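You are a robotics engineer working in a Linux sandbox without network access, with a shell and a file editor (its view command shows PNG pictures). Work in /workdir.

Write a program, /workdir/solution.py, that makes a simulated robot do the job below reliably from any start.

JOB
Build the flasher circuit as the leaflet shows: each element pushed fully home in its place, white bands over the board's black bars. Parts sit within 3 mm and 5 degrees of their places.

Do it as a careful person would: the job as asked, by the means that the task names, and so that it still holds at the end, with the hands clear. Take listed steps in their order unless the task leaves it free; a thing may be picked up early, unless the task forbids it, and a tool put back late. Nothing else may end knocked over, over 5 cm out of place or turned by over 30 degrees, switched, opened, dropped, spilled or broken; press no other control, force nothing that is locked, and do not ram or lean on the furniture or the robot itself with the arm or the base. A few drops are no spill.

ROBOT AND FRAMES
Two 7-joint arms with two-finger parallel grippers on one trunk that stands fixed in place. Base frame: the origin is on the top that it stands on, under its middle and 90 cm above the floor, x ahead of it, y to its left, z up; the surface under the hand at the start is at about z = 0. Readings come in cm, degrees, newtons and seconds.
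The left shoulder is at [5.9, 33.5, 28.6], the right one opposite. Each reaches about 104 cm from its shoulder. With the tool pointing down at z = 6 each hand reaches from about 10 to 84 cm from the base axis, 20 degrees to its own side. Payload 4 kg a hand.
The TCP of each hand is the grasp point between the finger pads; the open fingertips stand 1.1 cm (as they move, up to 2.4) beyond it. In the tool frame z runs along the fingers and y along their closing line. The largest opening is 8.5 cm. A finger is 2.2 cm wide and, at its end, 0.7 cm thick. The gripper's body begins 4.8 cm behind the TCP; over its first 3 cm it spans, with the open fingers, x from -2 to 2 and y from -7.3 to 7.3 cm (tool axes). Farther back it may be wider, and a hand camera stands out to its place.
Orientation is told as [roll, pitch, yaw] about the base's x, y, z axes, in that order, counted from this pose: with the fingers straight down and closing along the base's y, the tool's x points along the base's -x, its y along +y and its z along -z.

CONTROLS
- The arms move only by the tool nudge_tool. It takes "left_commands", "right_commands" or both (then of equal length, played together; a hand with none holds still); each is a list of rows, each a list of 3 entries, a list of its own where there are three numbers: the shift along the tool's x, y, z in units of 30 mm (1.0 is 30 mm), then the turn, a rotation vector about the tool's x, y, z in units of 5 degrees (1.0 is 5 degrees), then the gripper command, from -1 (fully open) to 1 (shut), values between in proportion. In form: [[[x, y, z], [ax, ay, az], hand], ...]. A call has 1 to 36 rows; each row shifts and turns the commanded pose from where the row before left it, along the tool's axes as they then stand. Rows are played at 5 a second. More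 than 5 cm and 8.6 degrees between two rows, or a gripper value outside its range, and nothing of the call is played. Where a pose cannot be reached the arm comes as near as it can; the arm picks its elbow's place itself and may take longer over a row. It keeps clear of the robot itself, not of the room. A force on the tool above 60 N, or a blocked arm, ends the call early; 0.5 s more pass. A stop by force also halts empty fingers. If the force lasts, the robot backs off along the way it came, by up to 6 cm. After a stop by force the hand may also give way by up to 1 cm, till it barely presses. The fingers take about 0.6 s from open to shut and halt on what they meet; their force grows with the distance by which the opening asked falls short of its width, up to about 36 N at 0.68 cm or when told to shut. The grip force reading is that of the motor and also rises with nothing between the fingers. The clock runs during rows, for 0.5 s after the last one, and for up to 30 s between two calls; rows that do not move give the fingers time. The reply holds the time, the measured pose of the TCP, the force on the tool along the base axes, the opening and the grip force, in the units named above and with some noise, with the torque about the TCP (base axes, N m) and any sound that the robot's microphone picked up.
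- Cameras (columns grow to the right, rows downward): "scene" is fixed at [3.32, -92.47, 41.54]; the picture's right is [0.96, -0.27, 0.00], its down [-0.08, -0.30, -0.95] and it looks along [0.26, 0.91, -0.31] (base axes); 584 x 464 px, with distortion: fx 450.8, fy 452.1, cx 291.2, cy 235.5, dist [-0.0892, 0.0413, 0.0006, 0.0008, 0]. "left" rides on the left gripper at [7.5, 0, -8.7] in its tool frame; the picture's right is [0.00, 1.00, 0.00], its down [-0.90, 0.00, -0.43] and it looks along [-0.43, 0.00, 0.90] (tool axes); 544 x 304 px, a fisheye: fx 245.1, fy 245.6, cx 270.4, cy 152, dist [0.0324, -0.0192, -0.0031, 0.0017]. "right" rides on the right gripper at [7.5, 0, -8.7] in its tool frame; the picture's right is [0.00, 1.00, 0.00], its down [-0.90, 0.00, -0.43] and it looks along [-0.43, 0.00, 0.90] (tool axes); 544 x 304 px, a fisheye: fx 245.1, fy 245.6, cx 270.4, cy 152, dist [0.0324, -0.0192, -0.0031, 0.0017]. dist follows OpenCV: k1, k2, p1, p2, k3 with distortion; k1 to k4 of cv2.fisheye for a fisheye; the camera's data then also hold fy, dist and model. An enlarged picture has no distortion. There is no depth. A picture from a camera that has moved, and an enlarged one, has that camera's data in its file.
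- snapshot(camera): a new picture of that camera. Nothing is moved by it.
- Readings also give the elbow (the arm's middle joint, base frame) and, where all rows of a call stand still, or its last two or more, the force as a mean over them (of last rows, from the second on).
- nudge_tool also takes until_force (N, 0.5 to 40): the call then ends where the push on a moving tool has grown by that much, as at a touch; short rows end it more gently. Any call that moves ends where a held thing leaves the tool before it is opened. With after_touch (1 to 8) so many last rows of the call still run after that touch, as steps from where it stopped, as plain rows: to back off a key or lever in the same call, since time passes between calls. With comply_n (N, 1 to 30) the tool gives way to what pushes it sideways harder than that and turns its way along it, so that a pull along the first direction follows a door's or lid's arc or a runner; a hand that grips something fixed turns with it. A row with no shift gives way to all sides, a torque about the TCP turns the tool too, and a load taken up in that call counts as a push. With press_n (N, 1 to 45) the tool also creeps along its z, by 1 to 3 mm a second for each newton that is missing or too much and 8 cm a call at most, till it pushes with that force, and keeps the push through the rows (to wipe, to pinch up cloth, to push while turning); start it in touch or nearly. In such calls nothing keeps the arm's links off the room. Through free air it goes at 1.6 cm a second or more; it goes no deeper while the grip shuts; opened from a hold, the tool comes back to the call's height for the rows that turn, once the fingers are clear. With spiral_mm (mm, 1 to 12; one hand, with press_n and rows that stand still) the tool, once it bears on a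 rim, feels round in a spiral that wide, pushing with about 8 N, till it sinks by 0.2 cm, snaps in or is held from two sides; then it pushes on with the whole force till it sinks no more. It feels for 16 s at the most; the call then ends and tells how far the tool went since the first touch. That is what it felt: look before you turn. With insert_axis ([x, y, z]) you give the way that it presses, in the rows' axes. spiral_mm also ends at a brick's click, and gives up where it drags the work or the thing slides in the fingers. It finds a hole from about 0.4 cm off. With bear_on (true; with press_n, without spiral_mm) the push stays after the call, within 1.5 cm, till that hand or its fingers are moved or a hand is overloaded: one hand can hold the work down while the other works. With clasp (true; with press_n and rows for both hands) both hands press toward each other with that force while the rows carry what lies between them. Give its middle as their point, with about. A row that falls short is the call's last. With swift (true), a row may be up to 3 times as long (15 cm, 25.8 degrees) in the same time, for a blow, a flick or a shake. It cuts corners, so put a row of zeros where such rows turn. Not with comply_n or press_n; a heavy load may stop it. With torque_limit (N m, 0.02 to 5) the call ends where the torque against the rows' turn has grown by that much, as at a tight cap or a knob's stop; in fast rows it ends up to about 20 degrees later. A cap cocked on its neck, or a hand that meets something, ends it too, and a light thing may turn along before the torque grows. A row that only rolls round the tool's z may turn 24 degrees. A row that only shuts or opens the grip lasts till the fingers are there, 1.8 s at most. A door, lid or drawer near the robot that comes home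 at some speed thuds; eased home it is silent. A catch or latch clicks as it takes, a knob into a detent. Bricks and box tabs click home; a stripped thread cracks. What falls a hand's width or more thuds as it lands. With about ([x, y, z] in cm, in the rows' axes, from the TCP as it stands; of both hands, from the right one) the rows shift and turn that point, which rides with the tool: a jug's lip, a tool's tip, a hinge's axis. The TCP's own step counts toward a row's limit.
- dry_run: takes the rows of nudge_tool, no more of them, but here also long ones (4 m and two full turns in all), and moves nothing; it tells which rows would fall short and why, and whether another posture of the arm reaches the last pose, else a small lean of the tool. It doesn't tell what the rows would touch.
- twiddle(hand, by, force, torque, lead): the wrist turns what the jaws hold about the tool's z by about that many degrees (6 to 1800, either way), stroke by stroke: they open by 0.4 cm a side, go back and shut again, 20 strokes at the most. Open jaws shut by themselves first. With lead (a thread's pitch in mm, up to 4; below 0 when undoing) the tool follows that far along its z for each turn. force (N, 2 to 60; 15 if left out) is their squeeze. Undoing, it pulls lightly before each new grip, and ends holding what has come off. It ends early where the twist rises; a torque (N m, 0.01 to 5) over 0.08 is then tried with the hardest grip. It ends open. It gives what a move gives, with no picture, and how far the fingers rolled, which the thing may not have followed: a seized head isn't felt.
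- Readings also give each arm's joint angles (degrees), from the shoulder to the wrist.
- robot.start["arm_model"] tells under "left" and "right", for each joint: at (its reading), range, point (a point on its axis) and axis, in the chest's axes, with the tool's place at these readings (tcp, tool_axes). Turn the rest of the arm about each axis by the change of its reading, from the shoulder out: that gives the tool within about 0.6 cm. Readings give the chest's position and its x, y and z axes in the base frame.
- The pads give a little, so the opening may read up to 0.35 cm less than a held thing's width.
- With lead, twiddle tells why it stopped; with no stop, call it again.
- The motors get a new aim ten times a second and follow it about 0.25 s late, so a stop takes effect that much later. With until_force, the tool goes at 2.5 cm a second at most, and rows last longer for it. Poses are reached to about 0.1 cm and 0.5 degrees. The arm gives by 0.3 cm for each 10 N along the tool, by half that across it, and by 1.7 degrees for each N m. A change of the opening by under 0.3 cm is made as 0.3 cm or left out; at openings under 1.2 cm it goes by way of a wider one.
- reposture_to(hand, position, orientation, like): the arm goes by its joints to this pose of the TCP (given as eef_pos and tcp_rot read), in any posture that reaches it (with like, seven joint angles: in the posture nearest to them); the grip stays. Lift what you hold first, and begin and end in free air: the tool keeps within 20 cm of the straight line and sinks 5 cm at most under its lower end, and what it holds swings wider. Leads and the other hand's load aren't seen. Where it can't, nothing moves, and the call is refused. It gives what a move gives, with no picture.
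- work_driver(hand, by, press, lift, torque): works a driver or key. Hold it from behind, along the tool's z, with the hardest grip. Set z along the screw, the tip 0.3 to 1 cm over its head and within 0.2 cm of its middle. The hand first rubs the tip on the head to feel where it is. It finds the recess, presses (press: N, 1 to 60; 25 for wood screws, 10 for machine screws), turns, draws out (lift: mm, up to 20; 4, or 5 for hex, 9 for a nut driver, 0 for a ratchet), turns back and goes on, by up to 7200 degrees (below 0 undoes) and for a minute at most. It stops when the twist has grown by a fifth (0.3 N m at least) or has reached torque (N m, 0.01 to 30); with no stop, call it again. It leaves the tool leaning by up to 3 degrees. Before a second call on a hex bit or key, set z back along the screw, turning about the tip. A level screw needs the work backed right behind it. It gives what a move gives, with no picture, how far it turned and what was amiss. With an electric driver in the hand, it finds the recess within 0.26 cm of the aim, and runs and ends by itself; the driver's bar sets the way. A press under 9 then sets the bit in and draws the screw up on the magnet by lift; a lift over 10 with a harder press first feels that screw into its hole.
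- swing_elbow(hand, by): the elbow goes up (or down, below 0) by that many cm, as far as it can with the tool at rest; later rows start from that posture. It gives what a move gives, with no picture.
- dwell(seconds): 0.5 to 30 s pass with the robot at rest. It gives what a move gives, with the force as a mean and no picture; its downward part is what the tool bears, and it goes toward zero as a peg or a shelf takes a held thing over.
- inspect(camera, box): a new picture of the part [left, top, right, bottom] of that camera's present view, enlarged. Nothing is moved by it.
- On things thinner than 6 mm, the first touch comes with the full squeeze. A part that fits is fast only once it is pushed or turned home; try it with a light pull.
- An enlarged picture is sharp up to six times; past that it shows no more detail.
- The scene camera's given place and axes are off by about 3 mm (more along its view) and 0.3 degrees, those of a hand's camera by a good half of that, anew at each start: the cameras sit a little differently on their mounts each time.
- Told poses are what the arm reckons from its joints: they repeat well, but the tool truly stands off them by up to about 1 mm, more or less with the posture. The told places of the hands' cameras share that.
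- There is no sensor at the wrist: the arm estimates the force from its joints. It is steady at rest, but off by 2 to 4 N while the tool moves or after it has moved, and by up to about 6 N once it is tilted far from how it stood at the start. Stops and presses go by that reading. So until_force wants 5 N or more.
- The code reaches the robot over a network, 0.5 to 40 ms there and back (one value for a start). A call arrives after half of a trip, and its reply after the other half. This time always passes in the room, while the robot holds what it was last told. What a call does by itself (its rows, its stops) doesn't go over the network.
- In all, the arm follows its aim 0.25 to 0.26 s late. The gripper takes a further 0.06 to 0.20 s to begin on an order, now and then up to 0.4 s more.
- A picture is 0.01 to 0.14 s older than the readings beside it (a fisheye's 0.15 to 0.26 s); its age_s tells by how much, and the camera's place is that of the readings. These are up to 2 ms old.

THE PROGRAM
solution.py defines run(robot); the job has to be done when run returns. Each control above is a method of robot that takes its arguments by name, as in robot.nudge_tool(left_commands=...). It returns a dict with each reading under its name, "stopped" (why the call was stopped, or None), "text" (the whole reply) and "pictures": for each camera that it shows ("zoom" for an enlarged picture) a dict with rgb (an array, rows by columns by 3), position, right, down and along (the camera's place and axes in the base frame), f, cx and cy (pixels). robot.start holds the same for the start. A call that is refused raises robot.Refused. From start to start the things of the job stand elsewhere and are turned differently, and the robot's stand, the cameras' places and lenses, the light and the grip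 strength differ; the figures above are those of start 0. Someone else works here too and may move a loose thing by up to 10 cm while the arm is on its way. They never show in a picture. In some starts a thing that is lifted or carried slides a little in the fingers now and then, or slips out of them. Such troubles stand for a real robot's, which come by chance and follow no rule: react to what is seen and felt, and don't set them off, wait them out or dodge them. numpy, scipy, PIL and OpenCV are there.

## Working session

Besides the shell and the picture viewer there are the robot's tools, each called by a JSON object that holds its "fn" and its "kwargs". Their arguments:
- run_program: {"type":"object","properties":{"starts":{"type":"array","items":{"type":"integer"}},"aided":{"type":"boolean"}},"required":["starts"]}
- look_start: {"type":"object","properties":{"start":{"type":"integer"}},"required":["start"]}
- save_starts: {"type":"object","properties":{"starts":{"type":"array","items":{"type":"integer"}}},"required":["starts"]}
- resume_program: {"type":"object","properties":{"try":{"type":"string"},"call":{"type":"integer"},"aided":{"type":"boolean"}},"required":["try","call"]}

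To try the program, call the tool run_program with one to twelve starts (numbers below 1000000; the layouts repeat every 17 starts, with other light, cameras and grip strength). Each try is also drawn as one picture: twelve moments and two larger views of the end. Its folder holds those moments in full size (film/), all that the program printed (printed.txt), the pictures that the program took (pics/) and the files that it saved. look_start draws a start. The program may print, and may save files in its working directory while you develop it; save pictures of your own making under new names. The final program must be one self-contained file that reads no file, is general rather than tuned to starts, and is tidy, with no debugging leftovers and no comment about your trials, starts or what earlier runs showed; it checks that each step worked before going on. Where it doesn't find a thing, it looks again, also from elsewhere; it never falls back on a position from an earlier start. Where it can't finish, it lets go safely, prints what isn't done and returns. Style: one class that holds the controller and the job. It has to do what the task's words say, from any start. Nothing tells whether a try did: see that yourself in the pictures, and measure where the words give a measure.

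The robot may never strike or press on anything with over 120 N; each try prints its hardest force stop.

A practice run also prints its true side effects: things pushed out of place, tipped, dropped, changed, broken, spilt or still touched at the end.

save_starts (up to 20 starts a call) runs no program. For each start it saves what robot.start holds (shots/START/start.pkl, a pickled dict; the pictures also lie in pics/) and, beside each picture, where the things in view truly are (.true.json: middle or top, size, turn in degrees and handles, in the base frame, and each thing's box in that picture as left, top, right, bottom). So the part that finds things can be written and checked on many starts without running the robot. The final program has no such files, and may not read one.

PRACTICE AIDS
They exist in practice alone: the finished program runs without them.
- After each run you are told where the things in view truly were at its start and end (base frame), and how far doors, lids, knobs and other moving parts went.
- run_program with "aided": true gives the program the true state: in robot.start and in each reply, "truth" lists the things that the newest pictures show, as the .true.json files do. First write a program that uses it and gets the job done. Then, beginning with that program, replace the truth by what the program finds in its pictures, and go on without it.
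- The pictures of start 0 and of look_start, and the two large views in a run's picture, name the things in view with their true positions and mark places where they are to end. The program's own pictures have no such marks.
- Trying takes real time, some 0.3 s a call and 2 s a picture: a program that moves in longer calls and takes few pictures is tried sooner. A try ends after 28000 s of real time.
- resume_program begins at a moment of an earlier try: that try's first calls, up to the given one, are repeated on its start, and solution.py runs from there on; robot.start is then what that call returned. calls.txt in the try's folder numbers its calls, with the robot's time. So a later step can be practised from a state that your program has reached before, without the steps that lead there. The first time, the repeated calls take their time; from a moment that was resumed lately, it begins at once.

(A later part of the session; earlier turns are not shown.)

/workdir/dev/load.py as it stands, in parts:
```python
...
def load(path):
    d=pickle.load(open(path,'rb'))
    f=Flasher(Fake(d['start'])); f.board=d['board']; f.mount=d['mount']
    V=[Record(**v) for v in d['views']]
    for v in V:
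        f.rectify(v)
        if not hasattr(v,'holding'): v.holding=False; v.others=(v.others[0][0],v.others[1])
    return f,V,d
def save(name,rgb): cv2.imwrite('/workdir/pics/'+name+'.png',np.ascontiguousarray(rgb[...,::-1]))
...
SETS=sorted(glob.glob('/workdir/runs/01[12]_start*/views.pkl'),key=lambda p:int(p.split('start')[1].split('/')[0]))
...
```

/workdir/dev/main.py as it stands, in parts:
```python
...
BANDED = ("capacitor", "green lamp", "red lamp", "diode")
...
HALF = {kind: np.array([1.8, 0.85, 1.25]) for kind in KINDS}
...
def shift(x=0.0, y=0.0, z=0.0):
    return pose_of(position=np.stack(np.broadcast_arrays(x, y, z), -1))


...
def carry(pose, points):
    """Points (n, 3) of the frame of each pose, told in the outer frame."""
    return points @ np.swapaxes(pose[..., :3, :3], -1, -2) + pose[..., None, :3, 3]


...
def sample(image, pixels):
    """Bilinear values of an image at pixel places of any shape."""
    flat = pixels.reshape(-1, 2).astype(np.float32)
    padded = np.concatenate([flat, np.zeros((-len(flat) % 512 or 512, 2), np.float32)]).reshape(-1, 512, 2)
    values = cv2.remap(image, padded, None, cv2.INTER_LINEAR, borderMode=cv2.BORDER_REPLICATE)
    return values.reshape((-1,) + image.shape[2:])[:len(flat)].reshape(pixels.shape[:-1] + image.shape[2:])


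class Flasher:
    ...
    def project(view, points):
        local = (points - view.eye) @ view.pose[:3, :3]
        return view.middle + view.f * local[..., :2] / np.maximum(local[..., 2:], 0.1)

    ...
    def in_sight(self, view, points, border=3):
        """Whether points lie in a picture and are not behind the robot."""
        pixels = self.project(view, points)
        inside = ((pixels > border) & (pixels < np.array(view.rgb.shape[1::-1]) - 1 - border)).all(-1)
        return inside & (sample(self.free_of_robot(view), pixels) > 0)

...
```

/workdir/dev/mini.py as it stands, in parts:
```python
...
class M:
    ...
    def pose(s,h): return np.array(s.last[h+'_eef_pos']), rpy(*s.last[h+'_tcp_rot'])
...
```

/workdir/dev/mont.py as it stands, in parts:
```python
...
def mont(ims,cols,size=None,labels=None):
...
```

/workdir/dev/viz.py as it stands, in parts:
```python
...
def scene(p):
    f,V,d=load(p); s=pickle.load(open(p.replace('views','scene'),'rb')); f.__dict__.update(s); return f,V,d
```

```bash
cd /workdir/dev; cat exp3.py dbg.py load.py viz.py t6.py t7.py build.sh mont.py
```

```text
import sys,os; sys.path.insert(0,'/workdir/dev')
from main import *
from dbg import *
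def run(robot):
    f=Flasher(Spy(robot)); t0=time.time()
    K=int(os.getcwd().split('start')[-1])%17
    T=pickle.load(open('/workdir/allt.pkl','rb'))[K]
    f.park('left')
    views=[f.find_board('right')]
    B=f.board; yaw=np.arctan2(B[1,0],B[0,0])
    def at(u,v,z): return carry(B,np.array([[u,v,z-BOARD[2]]]))[0]
    wide=[[95,0,275,180],[265,0,445,180]]
    for hand,side in (('right',-1),('left',1)):
        for k,(u,v) in enumerate(((-2,3),(0,2),(2,3))):
            views+=f.look(hand,at(u,side*v,22),at(0,side*3,2.4),radius=9,headings=[yaw+np.pi-k*np.pi/2])
        for eu,ev in ((-14,4),(-10,28),(14,28),(14,4)):
            eye=at(eu,side*ev,42); eye[1]=min(eye[1],f.wall-11)
            for tu in (eu-12,eu+10):
                r=f.look(hand,eye,at(tu,side*ev+(4 if side>0 and ev>10 else 0),0),boxes=wide,headings=[yaw,yaw+np.pi])
                log('station',hand,eu,ev,tu,len(r)); views+=r
        log(f.park(hand))
    f.calibrate(views); log(f.board,f.mount,time.time()-t0)
    n=len(views)
    G=f.board@shift(z=-2.4)
    f.wall=G[1,3]+54
    f.fixtures=[block(G,(-11.5,-28.2,0),(14.2,-18.2,5.2)),block(G,(-11.5,18.2,0),(14.2,28.2,5.2)),block(G,(-12,-47,0),(16,-33,1)),block(G,(-11,-47,0),(15,-35.5,6)),block(G,(9,-47,0),(15,-41,14)),block(G,(-12,-90,0),(8,-49,8)),
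        block(G@shift(18.9)@turn(y=np.radians(30)),(0,-22,0),(8,22,32)),block(G@shift(18.9)@turn(y=np.radians(30)),(0,-85,0),(8,-39,32))]
    rng=np.random.default_rng(K)
    for hand in HANDS:
        mine=[(i,t) for i,t in enumerate(T) if (t['centre'][1]>0)==(hand=='left')]
        mine.sort(key=lambda e:np.arctan2(e[1]['centre'][0]-G[0,3],abs(e[1]['centre'][1])))
        for i,t in mine:
            c=np.array(t['centre']); got=0; a0=rng.uniform(0,6.3)
            for a in a0+np.array([0,2.4,3.9,1.2,5.1,3.1,0.6]):
                lean=np.radians(rng.uniform(20,32))
                eye=c+19*np.array([np.cos(a)*np.sin(lean),np.sin(a)*np.sin(lean),np.cos(lean)])
                r=f.look(hand,eye,c,radius=5.5,headings=[a+np.pi,a+np.pi/2,a-np.pi/2])
                for v in r: v.of=i
                views+=r; got+=len(r)
                if got==2: break
            log('part',i,got)
        f.park(hand)
    log('real',time.time()-t0)
    pickle.dump(dict(views=[strip(v) for v in views],n=n,truth=T,board=f.board,mount=f.mount,start={k:v for k,v in robot.start.items()}),open('views.pkl','wb'))
"""development wrapper: logs every robot call and keeps the views"""
import sys,time,pickle,re,numpy as np,cv2
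cv2.setNumThreads(1)
np.set_printoptions(precision=2,suppress=True,linewidth=200)
LOG=None
def log(*a):
    global LOG
    if LOG is None: LOG=open('log.txt','w',buffering=1)
    print(*a,file=LOG)
class Spy:
    def __init__(s,r): s.r=r; s.start=r.start; s.Refused=r.Refused; s.n=0; s.truth=r.start.get('truth'); s.t0=time.time()
    def __getattr__(s,name):
        f=getattr(s.r,name)
        def call(**kw):
            t=time.time(); s.n+=1
            try: r=f(**kw)
            except s.Refused as e:
                log('  #',s.n,name,'REFUSED',str(e)[:300]); raise
            if r.get('truth'): s.truth=r['truth']
            if name in('nudge_tool','reposture_to'):
                h=kw.get('hand') or ('left' if 'left_commands' in kw else 'right')
                ex=' | '.join(l for l in r['text'].split('\n') if not re.match(r'(left_|right_|time|chest|right joints|left joints)',l))
                opt={k:v for k,v in kw.items() if k not in('hand','position','orientation','like','left_commands','right_commands')}
                log('  #',s.n,name[:3],h[0],len(kw.get(h+'_commands',[])),opt or '','t%.1f'%r['time'],r[h+'_eef_pos'],r[h+'_tcp_rot'],'F',r[h+'_wrist_force'],'gap',r[h+'_finger_gap'],np.round(r[h+'_joint angles']).astype(int),ex[:260])
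            else: log('  #',s.n,name,kw)
            return r
        return call
def strip(v):
    d=dict(vars(v)); d['maps']={}; return d
import sys; sys.path.insert(0,'/workdir/dev')
import pickle,numpy as np,cv2,time
from main import *
np.set_printoptions(precision=2,suppress=True,linewidth=200)
class Fake:
    class Refused(Exception): pass
    def __init__(s,start): s.start=start
def load(path):
    d=pickle.load(open(path,'rb'))
    f=Flasher(Fake(d['start'])); f.board=d['board']; f.mount=d['mount']
    V=[Record(**v) for v in d['views']]
    for v in V:
        f.rectify(v)
        if not hasattr(v,'holding'): v.holding=False; v.others=(v.others[0][0],v.others[1])
    return f,V,d
def save(name,rgb): cv2.imwrite('/workdir/pics/'+name+'.png',np.ascontiguousarray(rgb[...,::-1]))
import glob
SETS=sorted(glob.glob('/workdir/runs/01[12]_start*/views.pkl'),key=lambda p:int(p.split('start')[1].split('/')[0]))
NAME={'plug-in transistor':'transistor','plug-in capacitor':'capacitor','red lamp module':'red lamp','green lamp module':'green lamp','bridging plug':'link','plug-in fuse':'fuse','plug-in diode':'diode','plug-in switch':'switch','yellow resistor':'yellow resistor','blue resistor':'blue resistor'}
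def num(p): return int(p.split('start')[1].split('/')[0])
from load import *
from mont import mont
EDG=[(a,b) for a in range(8) for b in range(a) if bin(a^b).count('1')==1]
def wire(f,v,im,kind,pose,col=(0,255,0)):
    c=f.project(v,carry(pose,corners_of(HALF[kind])))
    for a,b in EDG: cv2.line(im,tuple(np.int32(c[a]*16)),tuple(np.int32(c[b]*16)),col,1,cv2.LINE_AA,4)
    if kind in PINS:
        for x,y in PINS[kind]:
            c=f.project(v,carry(pose,np.array([[x,y,-HALF[kind][2]],[x,y,-HALF[kind][2]-1.5]])))
            cv2.line(im,tuple(np.int32(c[0]*16)),tuple(np.int32(c[1]*16)),(255,0,255),1,cv2.LINE_AA,4)
        if kind in BANDED: cv2.circle(im,tuple(np.int32(f.project(v,carry(pose,np.array([[1.55,0,1.25]])))[0])),3,(255,0,0),-1)
def show(f,views,kind,pose,size=220,n=4,covers=None):
    pt=pose[:3,3]
    if covers is None: covers=[b for b in f.room()[1:] if distance_to([b],pt)>0.3]
    out=[]
    for p in f.patches(views,kind,pt,covers,detail=30,most=n):
        a,b,l=np.moveaxis(p.tones,-1,0); g=l-(a+b)/3
        rgb=np.clip(230*np.exp(np.stack([g+a,g,g+b],-1)*0.8),0,255)*(0.5+0.5*p.free[...,None])
        k=size/max(rgb.shape[:2]); q=Record(**vars(p)); q.f=p.f*k; q.middle=(p.middle+0.5)*k-0.5
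        for src in (rgb,np.dstack([p.image[...,3]*255]*3)):
            im=cv2.resize(np.uint8(src),None,fx=k,fy=k); wire(f,q,im,kind,pose); out.append(im)
    return out
def scene(p):
    f,V,d=load(p); s=pickle.load(open(p.replace('views','scene'),'rb')); f.__dict__.update(s); return f,V,d
from load import *
def truth_pose_err(part,e):
    P=part.pose; k=part.kind; half=HALF[k]
    off=0.75-(0.25 if 'lamp' in k else 0)
    c=P[:3,3]-P[:3,2]*off
    tilt=np.degrees(np.arccos(np.clip(P[2,2],-1,1))); yaw=np.degrees(np.arctan2(P[1,0],P[0,0]))
    per=90 if k=='transistor' else 180
    return c-e['centre'],(yaw-e['yaw']+per/2)%per-per/2,tilt-e['tilt']
def compare(f,d,verbose=False):
    left=list(f.parts); E=[]; out=[]
    for e in d['truth']:
        c=[p for p in left if p.kind==NAME[e['name']] and np.linalg.norm(p.pose[:3,3]-e['centre'])<2.5]
        if not c: out.append(f"  MISSING {e['name']} {e['centre']} tilt {e['tilt']}"); continue
        p=min(c,key=lambda p:np.linalg.norm(p.pose[:3,3]-e['centre'])); left=[q for q in left if q is not p]
        dp,dy,dt=truth_pose_err(p,e); E.append((np.linalg.norm(dp),abs(dy),p.merit))
        if verbose or np.linalg.norm(dp)>0.45 or abs(dy)>5 or abs(dt)>8 or p.merit<0.6:
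            out.append(f"  {p.kind} {e['centre']} tilt {e['tilt']} dp {dp} dyaw {dy:.0f} dtilt {dt:.0f} merit {p.merit:.2f} lvl {p.level} top {p.top_known} turn {p.turn_known} s{p.stereo:d}")
    for p in left: out.append(f"  EXTRA {p.kind} {p.pose[:3,3]} merit {p.merit:.2f} s{p.stereo:d}")
    return np.array(E),out
def one(p):
    cv2.setNumThreads(1)
    f,V,d=load(p); S=V[:d['n']]; f.balance(S); t=time.process_time()
    f.find_fixtures(S); G=inverse(f.board@shift(z=-2.4)); t1=time.process_time()
    o=''
    for pose,half in f.fixtures[len(f.slabs)+2:-1]:
        c=carry(G@pose,corners_of(half)); o+=f' L({c[:,0].min():.1f} {c[:,1].min():.1f} {c[:,1].max():.1f})'
    f.recognise(S); E,out=compare(f,d)
    pickle.dump(dict(parts=f.parts,fixtures=f.fixtures,slabs=f.slabs,wall=f.wall,white=f.white,colours=f.colours),open(p.replace('views','scene'),'wb'))
    return '\n'.join([f"{num(p)} cpu {t1-t:.1f} {time.process_time()-t1:.1f} med {np.median(E,0)}"]+out)
if __name__=='__main__':
    from multiprocessing import Pool
    S=[p for p in SETS if len(sys.argv)<2 or str(num(p)) in sys.argv[1:]]
    for r in Pool(2).map(one,S): print(r)
from viz import *
from t6 import truth_pose_err
def one(p):
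    cv2.setNumThreads(1)
    f,V,d=scene(p); out=[]; E=[]; t=time.process_time(); ims=[]; parts=list(f.parts)
    for i,e in enumerate(d['truth']):
        W=[v for v in V if getattr(v,'of',-1)==i]; c=np.array(e['centre'])
        if not W or (num(p),i) in((20,2),(27,2),(30,15)): continue
        f.parts=list(parts); f.recognise(W,c,2.5)
        g=[q for q in f.parts if np.linalg.norm((q.pose[:3,3]-c)[:2])<2]
        if len(g)!=1 or g[0].kind!=NAME[e['name']]: out.append(f"  {i} {e['name']} got {[(q.kind,round(q.merit,2)) for q in g]} views {len(W)}"); continue
        q=g[0]; dp,dy,dt=truth_pose_err(q,e); E.append((np.linalg.norm(dp),abs(dy),q.merit))
        bad=np.linalg.norm(dp)>0.3 or abs(dy)>4 or abs(dt)>6
        if e['tilt']==0 and q.kind in KEYED:
            ax=-q.pose[:3,1] if q.kind=='transistor' else q.pose[:3,0]
            if ax@[np.cos(np.radians(e['yaw'])),np.sin(np.radians(e['yaw'])),0]<0.9: bad=True
        if bad or not q.top_known or q.merit<0.65 or (e['tilt']==0 and not q.turn_known):
            out.append(f"  {i} {q.kind} tilt {e['tilt']} dp {dp} dyaw {dy:.0f} dtilt {dt:.0f} m {q.merit:.2f} lvl {q.level:d} top {q.top_known:d} turn {q.turn_known:d} s{q.stereo:d} {'BAD' if bad else ''}")
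        if bad: ims+=(show(f,W,q.kind,q.pose,200)+[np.zeros((9,9,3),np.uint8)]*4)[:4]
    return '\n'.join([f"{num(p)} cpu {time.process_time()-t:.1f} med {np.median(E,0)}"]+out),ims
if __name__=='__main__':
    from multiprocessing import Pool
    S=[p for p in SETS if len(sys.argv)<2 or str(num(p)) in sys.argv[1:]]; I=[]
    for r,ims in Pool(2).map(one,S): print(r); I+=ims
    if I: save('a',mont(I[:48],8))
#!/bin/bash
cd /workdir/dev; cat p[0-9]_*.py | grep -v '^#GLOBALS' > main.py
import sys,cv2,numpy as np
def mont(ims,cols,size=None,labels=None):
    if size: ims=[cv2.resize(i,(size,int(size*i.shape[0]/i.shape[1])),interpolation=cv2.INTER_AREA if size<i.shape[1] else cv2.INTER_CUBIC) for i in ims]
    H=max(i.shape[0] for i in ims); W=max(i.shape[1] for i in ims)
    rows=(len(ims)+cols-1)//cols
    out=np.zeros((rows*H,cols*W,3),np.uint8)
    for k,i in enumerate(ims):
        i=np.ascontiguousarray(i).copy()
        if labels: cv2.putText(i,str(labels[k]),(3,14),0,0.45,(0,255,255),1)
        out[k//cols*H:k//cols*H+i.shape[0],k%cols*W:k%cols*W+i.shape[1]]=i
    return out
if __name__=='__main__':
    out,cols,size=sys.argv[1],int(sys.argv[2]),int(sys.argv[3])
    fs=sys.argv[4:]
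    cv2.imwrite(out,mont([cv2.imread(f) for f in fs],cols,size or None,[f.split('/')[-1][:-4] for f in fs]))
```

View /workdir/start0/pics/000_scene.png

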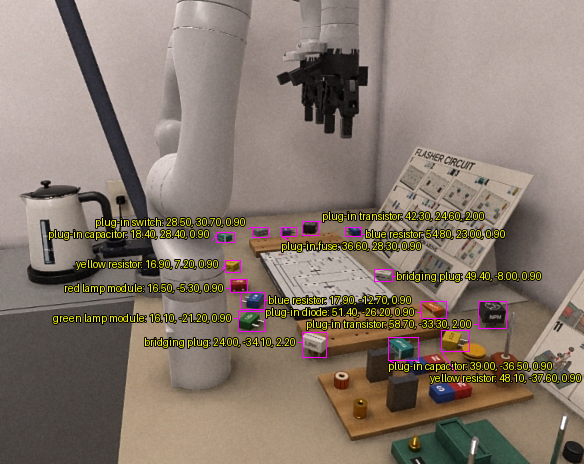

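```bash
cd /workdir; ls pics runs; python3 -c "
import pickle
t=pickle.load(open('allt.pkl','rb'))
print(type(t), list(t.keys()) if isinstance(t,dict) else len(t))
k=list(t.keys())[0] if isinstance(t,dict) else 0
print(t[k])
" | cut -c1-3000
```

```text
pics:
a.png
b.png
c.png
mos0.png
mos1.png
mos2.png
scenes0.png
scenes1.png

runs:
002_start1
003_start0
004_start0
005_start0
005_start1
005_start2
005_start3
005_start4
005_start5
006_start10
006_start11
006_start12
006_start13
006_start14
006_start15
006_start16
006_start6
006_start7
006_start8
006_start9
007_start0
008_start0
009_start2
009_start6
010_start10
011_start25
011_start26
011_start31
012_start17
012_start20
012_start21
012_start24
012_start27
012_start28
012_start29
012_start30
012_start32
<class 'dict'> [0, 1, 2, 3, 4, 5, 6, 7, 8, 9, 10, 11, 12, 13, 14, 15, 16]
[{'name': 'plug-in transistor', 'centre': [42.3, 24.6, 2.0], 'size': [3.6, 3.6, 4.0], 'yaw': -122.0, 'tilt': 0, 'foot_top_z': [0.0, 4.0], 'box': [282, 78, 313, 110]}, {'name': 'plug-in transistor', 'centre': [58.7, -33.3, 2.0], 'size': [3.6, 3.6, 4.0], 'yaw': 161.0, 'tilt': 0, 'foot_top_z': [0.0, 4.0], 'box': [50, 162, 65, 183]}, {'name': 'plug-in capacitor', 'centre': [18.4, 28.4, 0.9], 'size': [3.6, 1.7, 4.0], 'yaw': -51.0, 'tilt': 90, 'foot_top_z': [0.0, 1.7], 'box': [303, -62, 335, -33]}, {'name': 'plug-in capacitor', 'centre': [39.0, -36.5, 0.9], 'size': [3.6, 1.7, 4.0], 'yaw': -82.0, 'tilt': 90, 'foot_top_z': [0.0, 1.7], 'box': [25, 87, 38, 107]}, {'name': 'yellow resistor', 'centre': [16.9, 7.2, 0.9], 'size': [3.6, 1.7, 4.0], 'yaw': -44.0, 'tilt': 90, 'foot_top_z': [0.0, 1.7], 'box': [171, -67, 208, -36]}, {'name': 'yellow resistor', 'centre': [48.1, -37.6, 0.9], 'size': [3.6, 1.7, 4.0], 'yaw': -136.0, 'tilt': 93, 'foot_top_z': [0.0, 1.9], 'box':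 [34, 121, 47, 141]}, {'name': 'blue resistor', 'centre': [54.8, 23.0, 0.9], 'size': [3.6, 1.7, 4.0], 'yaw': 91.0, 'tilt': 90, 'foot_top_z': [0.0, 1.7], 'box': [276, 147, 295, 169]}, {'name': 'blue resistor', 'centre': [17.9, -12.7, 0.9], 'size': [3.6, 1.7, 4.0], 'yaw': 60.0, 'tilt': 90, 'foot_top_z': [0.0, 1.7], 'box': [79, -36, 110, -1]}, {'name': 'red lamp module', 'centre': [16.5, -5.3, 0.9], 'size': [3.6, 1.7, 4.5], 'yaw': 171.0, 'tilt': 90, 'foot_top_z': [0.0, 1.7], 'box': [110, -53, 143, -21]}, {'name': 'green lamp module', 'centre': [16.1, -21.2, 0.9], 'size': [3.6, 1.7, 4.5], 'yaw': -131.0, 'tilt': 90, 'foot_top_z': [0.0, 1.7], 'box': [51, -35, 83, 2]}, {'name': 'bridging plug', 'centre': [24.0, -34.1, 2.2], 'size': [3.6, 1.7, 3.4], 'yaw': 131.0, 'tilt': 0, 'foot_top_z': [0.5, 3.9], 'box': [17, 20, 38, 48]}, {'name': 'bridging plug', 'centre': [49.4, -8.0, 0.9], 'size': [3.6, 1.7, 3.4], 'yaw': -38.0, 'tilt': 90, 'foot_top_z': [0.0, 1.7], 'box': [119, 119, 139, 142]}, {'name': 'bridging plug', 'centre': [9.6, 15.7, 0.9], 'size': [3.6, 1.7, 3.4], 'yaw': 46.0, 'tilt': 90, 'foot_top_z': [0.0, 1.7], 'box': [225, -99, 256, -76]}, {'name': 'plug-in fuse', 'centre': [36.6, 28.3, 0.9], 'size': [3.6, 1.7, 4.0], 'yaw': -96.0, 'tilt': 90, 'foot_top_z': [0.0, 1.7], 'box': [307, 46, 334, 73]}, {'name': 'plug-in diode', 'centre': [51.4, -26.2, 0.9], 'size': [3.6, 1.7, 4.0], 'yaw': -79.0, 'tilt': 90, 'foot_top_z': [0.0, 1.7], 'box': [62, 132, 79, 151]}, {'name': 'plug-in switch', 'centre': [28.5, 30.7, 0.9], 'size': [3.6, 1.7, 4.0], 'yaw': 22.0, 'tilt': 90, 'foot_top_z': [0.0, 1.7], 'box': [318, -1, 349, 27]}]
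```

View /workdir/pics/mos1.png

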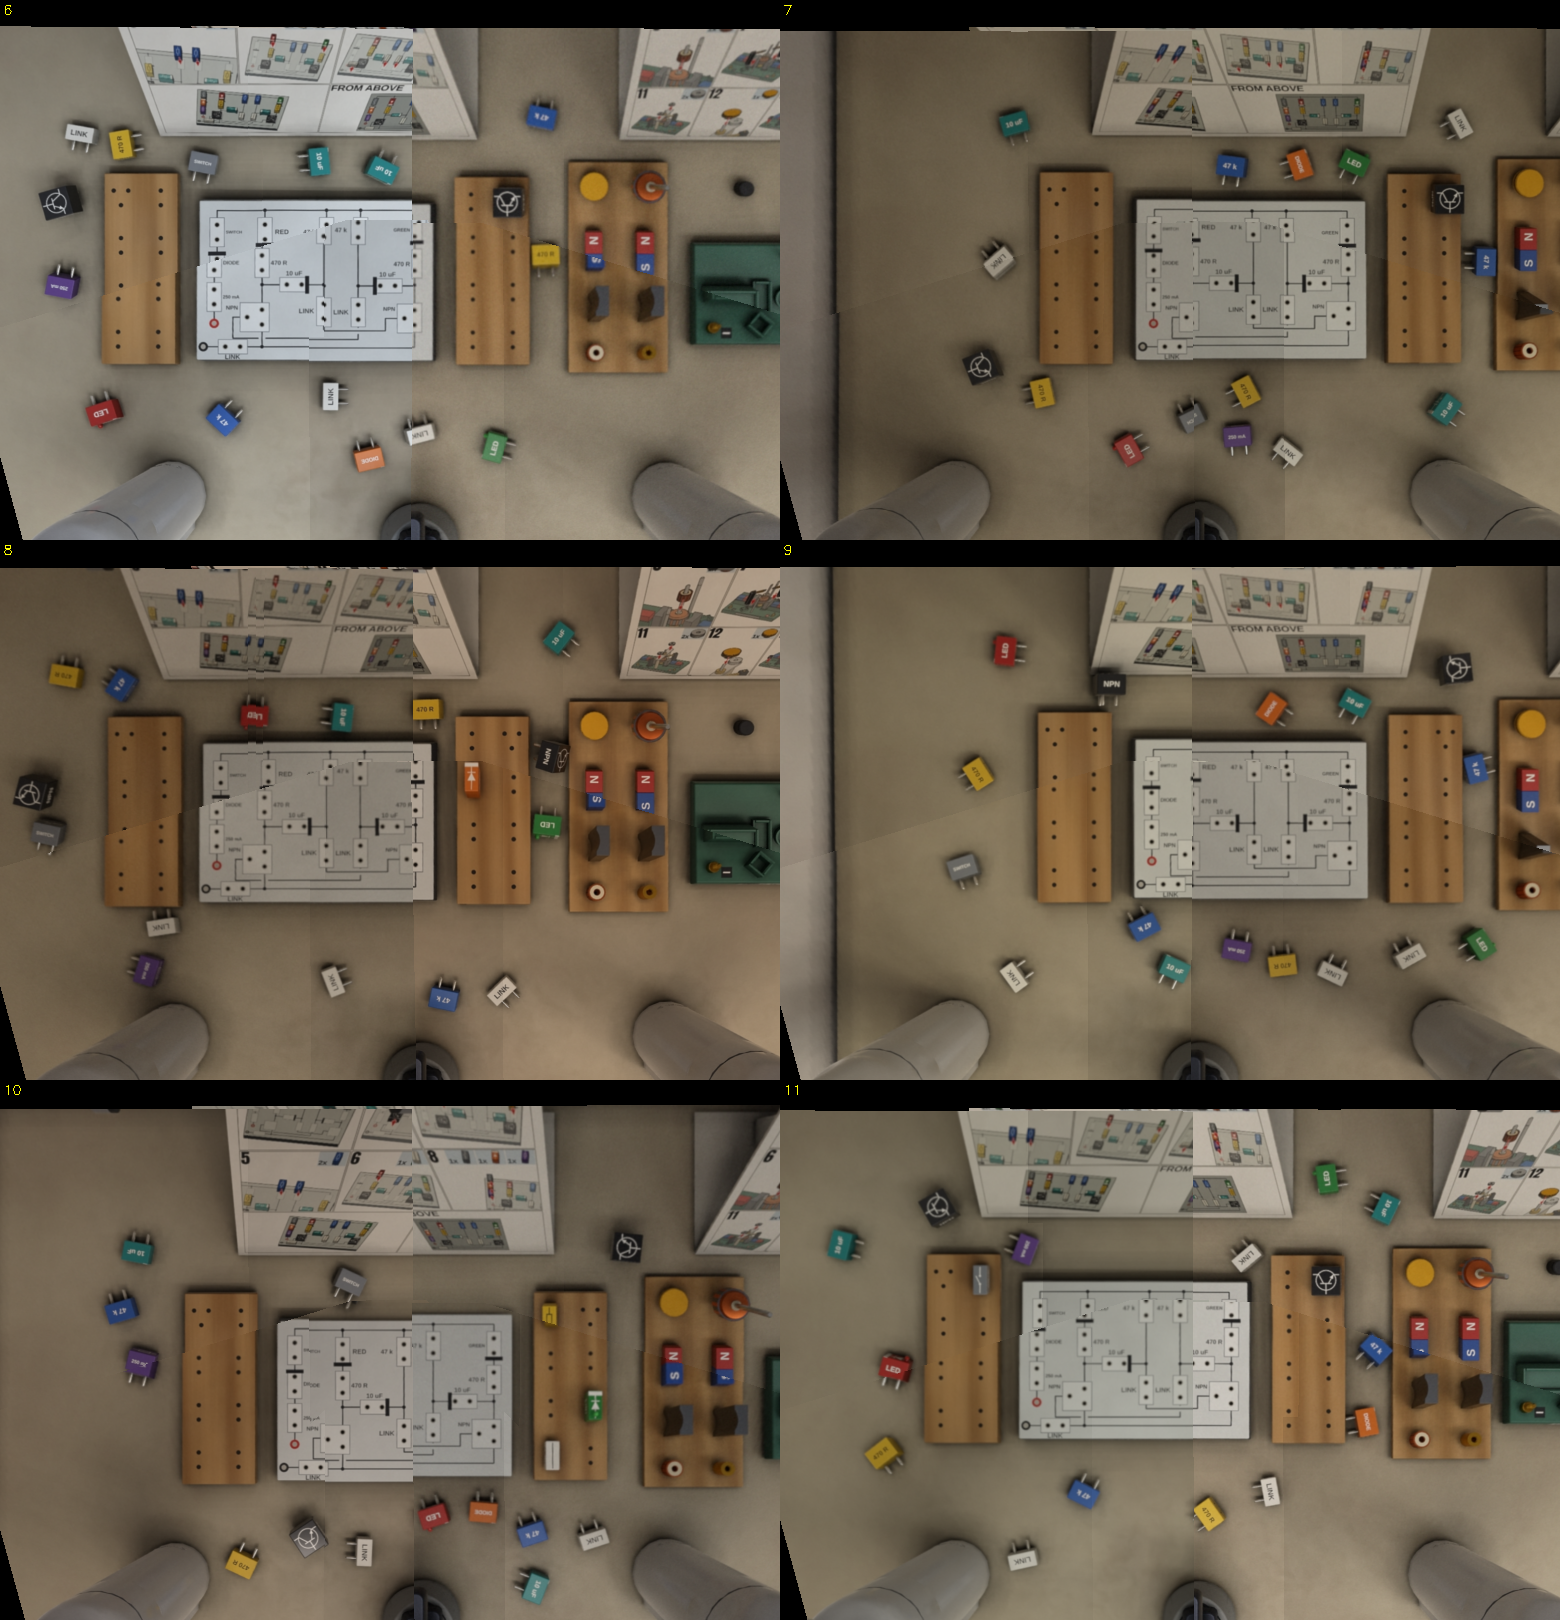

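```bash
cd /workdir; python3 -c "
import pickle,numpy as np
t=pickle.load(open('allt.pkl','rb'))
for k in t:
    o=[]
    for e in t[k]:
        if abs(e['tilt']-90)>4 or e['centre'][2]>1.1: o.append('%s t%d z%.1f (%.0f,%.0f)'%(e['name'].replace('plug-in ','')[:6],e['tilt'],e['centre'][2],e['centre'][0],e['centre'][1]))
    print(k,len(t[k]),'; '.join(o))
c=np.array([e['centre'] for k in t for e in t[k]])
print(c.min(0),c.max(0))
"
```

```text
0 16 transi t0 z2.0 (42,25); transi t0 z2.0 (59,-33); bridgi t0 z2.2 (24,-34)
1 16 transi t0 z2.0 (58,22); transi t0 z2.5 (46,-33); bridgi t0 z2.2 (40,-34)
2 16 transi t0 z2.0 (44,27); transi t0 z2.0 (55,-36)
3 16 transi t0 z2.0 (47,32); transi t0 z2.0 (18,-28); capaci t0 z2.5 (33,-27); fuse t0 z2.5 (39,14); switch t0 z2.5 (45,14)
4 16 transi t0 z2.0 (21,26); transi t0 z2.0 (60,-37)
5 16 transi t0 z2.5 (46,34); transi t0 z2.0 (56,-17)
6 16 transi t0 z2.0 (45,47); transi t0 z2.5 (46,-12)
7 16 transi t0 z2.0 (23,28); transi t0 z2.5 (46,-32)
8 16 transi t0 z2.0 (39,50); transi t66 z1.9 (44,-17); diode t0 z2.5 (39,-7)
9 16 transi t90 z1.8 (52,12); transi t0 z2.0 (54,-33)
10 16 transi t0 z2.0 (12,15); transi t0 z2.0 (50,-27); yellow t0 z2.5 (40,-17); green  t0 z2.8 (28,-22); bridgi t0 z2.2 (22,-17)
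11 16 transi t0 z2.0 (54,34); transi t0 z2.5 (46,-17); switch t0 z2.5 (46,29)
12 16 transi t16 z2.3 (47,43); transi t0 z2.5 (48,-14); bridgi t0 z2.2 (42,-13)
13 16 transi t0 z2.0 (23,32); transi t90 z1.8 (14,-19)
14 16 transi t0 z2.0 (20,40); transi t0 z2.0 (50,14); bridgi t40 z1.4 (38,-4)
15 16 transi t0 z2.0 (54,25); transi t90 z2.2 (27,-37); diode t0 z2.5 (38,-27)
16 16 transi t0 z2.0 (39,27); transi t0 z2.0 (50,-21); bridgi t0 z2.2 (27,-27); diode t0 z2.5 (39,-27)
[  4.7 -37.6   0.9] [60.2 50.3  2.8]
```

```bash
cd /workdir; ls runs/010_start10/pics | grep png | tr '\n' ' '; echo; ls runs/008_start0/pics | grep png | tr '\n' ' '; python3 dev/mont.py pics/a.png 4 400 $(ls runs/010_start10/pics/*zoom*.png | tail -4) $(ls runs/008_start0/pics/*zoom*.png | tail -8)
```

```text
000_left.png 000_right.png 000_scene.png 004_zoom.png 006_zoom.png 009_zoom.png 011_zoom.png 033_zoom.png 052_zoom.png 162_zoom.png 
000_left.png 000_right.png 000_scene.png 005_zoom.png 010_zoom.png 013_zoom.png 016_zoom.png 019_zoom.png 020_zoom.png 024_zoom.png 025_zoom.png 030_zoom.png 031_zoom.png 033_zoom.png 048_scene.png 049_zoom.png 
```

View /workdir/pics/a.png

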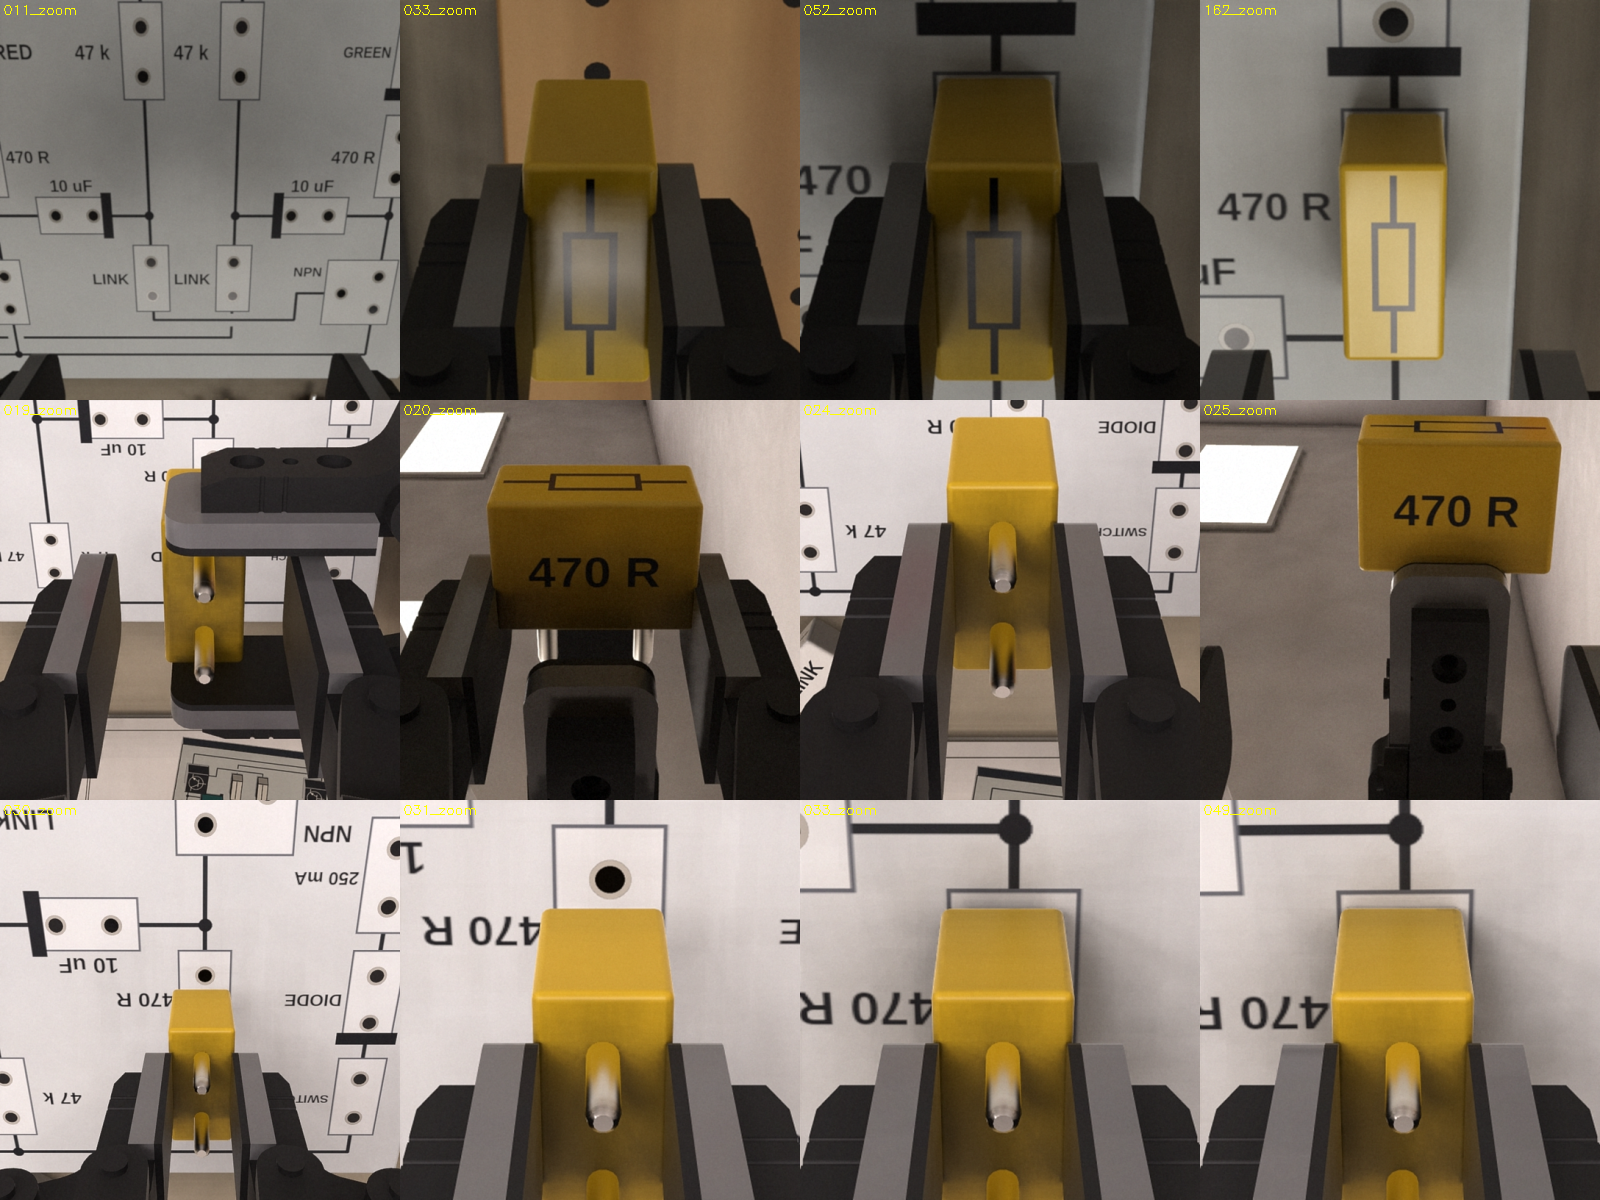

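```bash
cd /workdir/dev; export OMP_NUM_THREADS=1; ./build.sh; cat > t8.py <<'E'
from viz import *
ims=[]
for p in SETS[:3]:
    f,V,d=scene(p)
    for i,e in enumerate(d['truth']):
        if e['tilt']==0 and ('transistor' in e['name'] or 'lamp' in e['name'] or 'bridg' in e['name'] or 'diode' in e['name']) and len(ims)<6:
            W=[v for v in V if getattr(v,'of',-1)==i]
            q=[q for q in f.parts if np.linalg.norm((q.pose[:3,3]-e['centre'])[:2])<1][0]
            g=np.mgrid[-2.5:2.5:250j,-2.5:2.5:250j,0:1].transpose(2,1,3,0)[:,:,0]
            ims.append(sample(W[0].rgb,f.project(W[0],carry(q.pose@shift(z=HALF[q.kind][2]),g.reshape(-1,3)))).reshape(250,250,3))
f,V,d=scene(SETS[0])
for pl in f.places:
    if pl.kind in BANDED or pl is f.places[0]:
        g=np.mgrid[-3.125:3.125:250j,-3.125:3.125:250j,0:1].transpose(2,1,3,0)[:,:,0]
        pts=carry(f.board@pl.frame,g.reshape(-1,3))
        v=max(V[:d['n']],key=lambda v:f.in_sight(v,pts).mean()-v.eye[2]/1000)
        ims.append(sample(v.rgb,f.project(v,pts)).reshape(250,250,3))
save('a',mont(ims,6))
E
python3 t8.py
```

```text
(no output)
```

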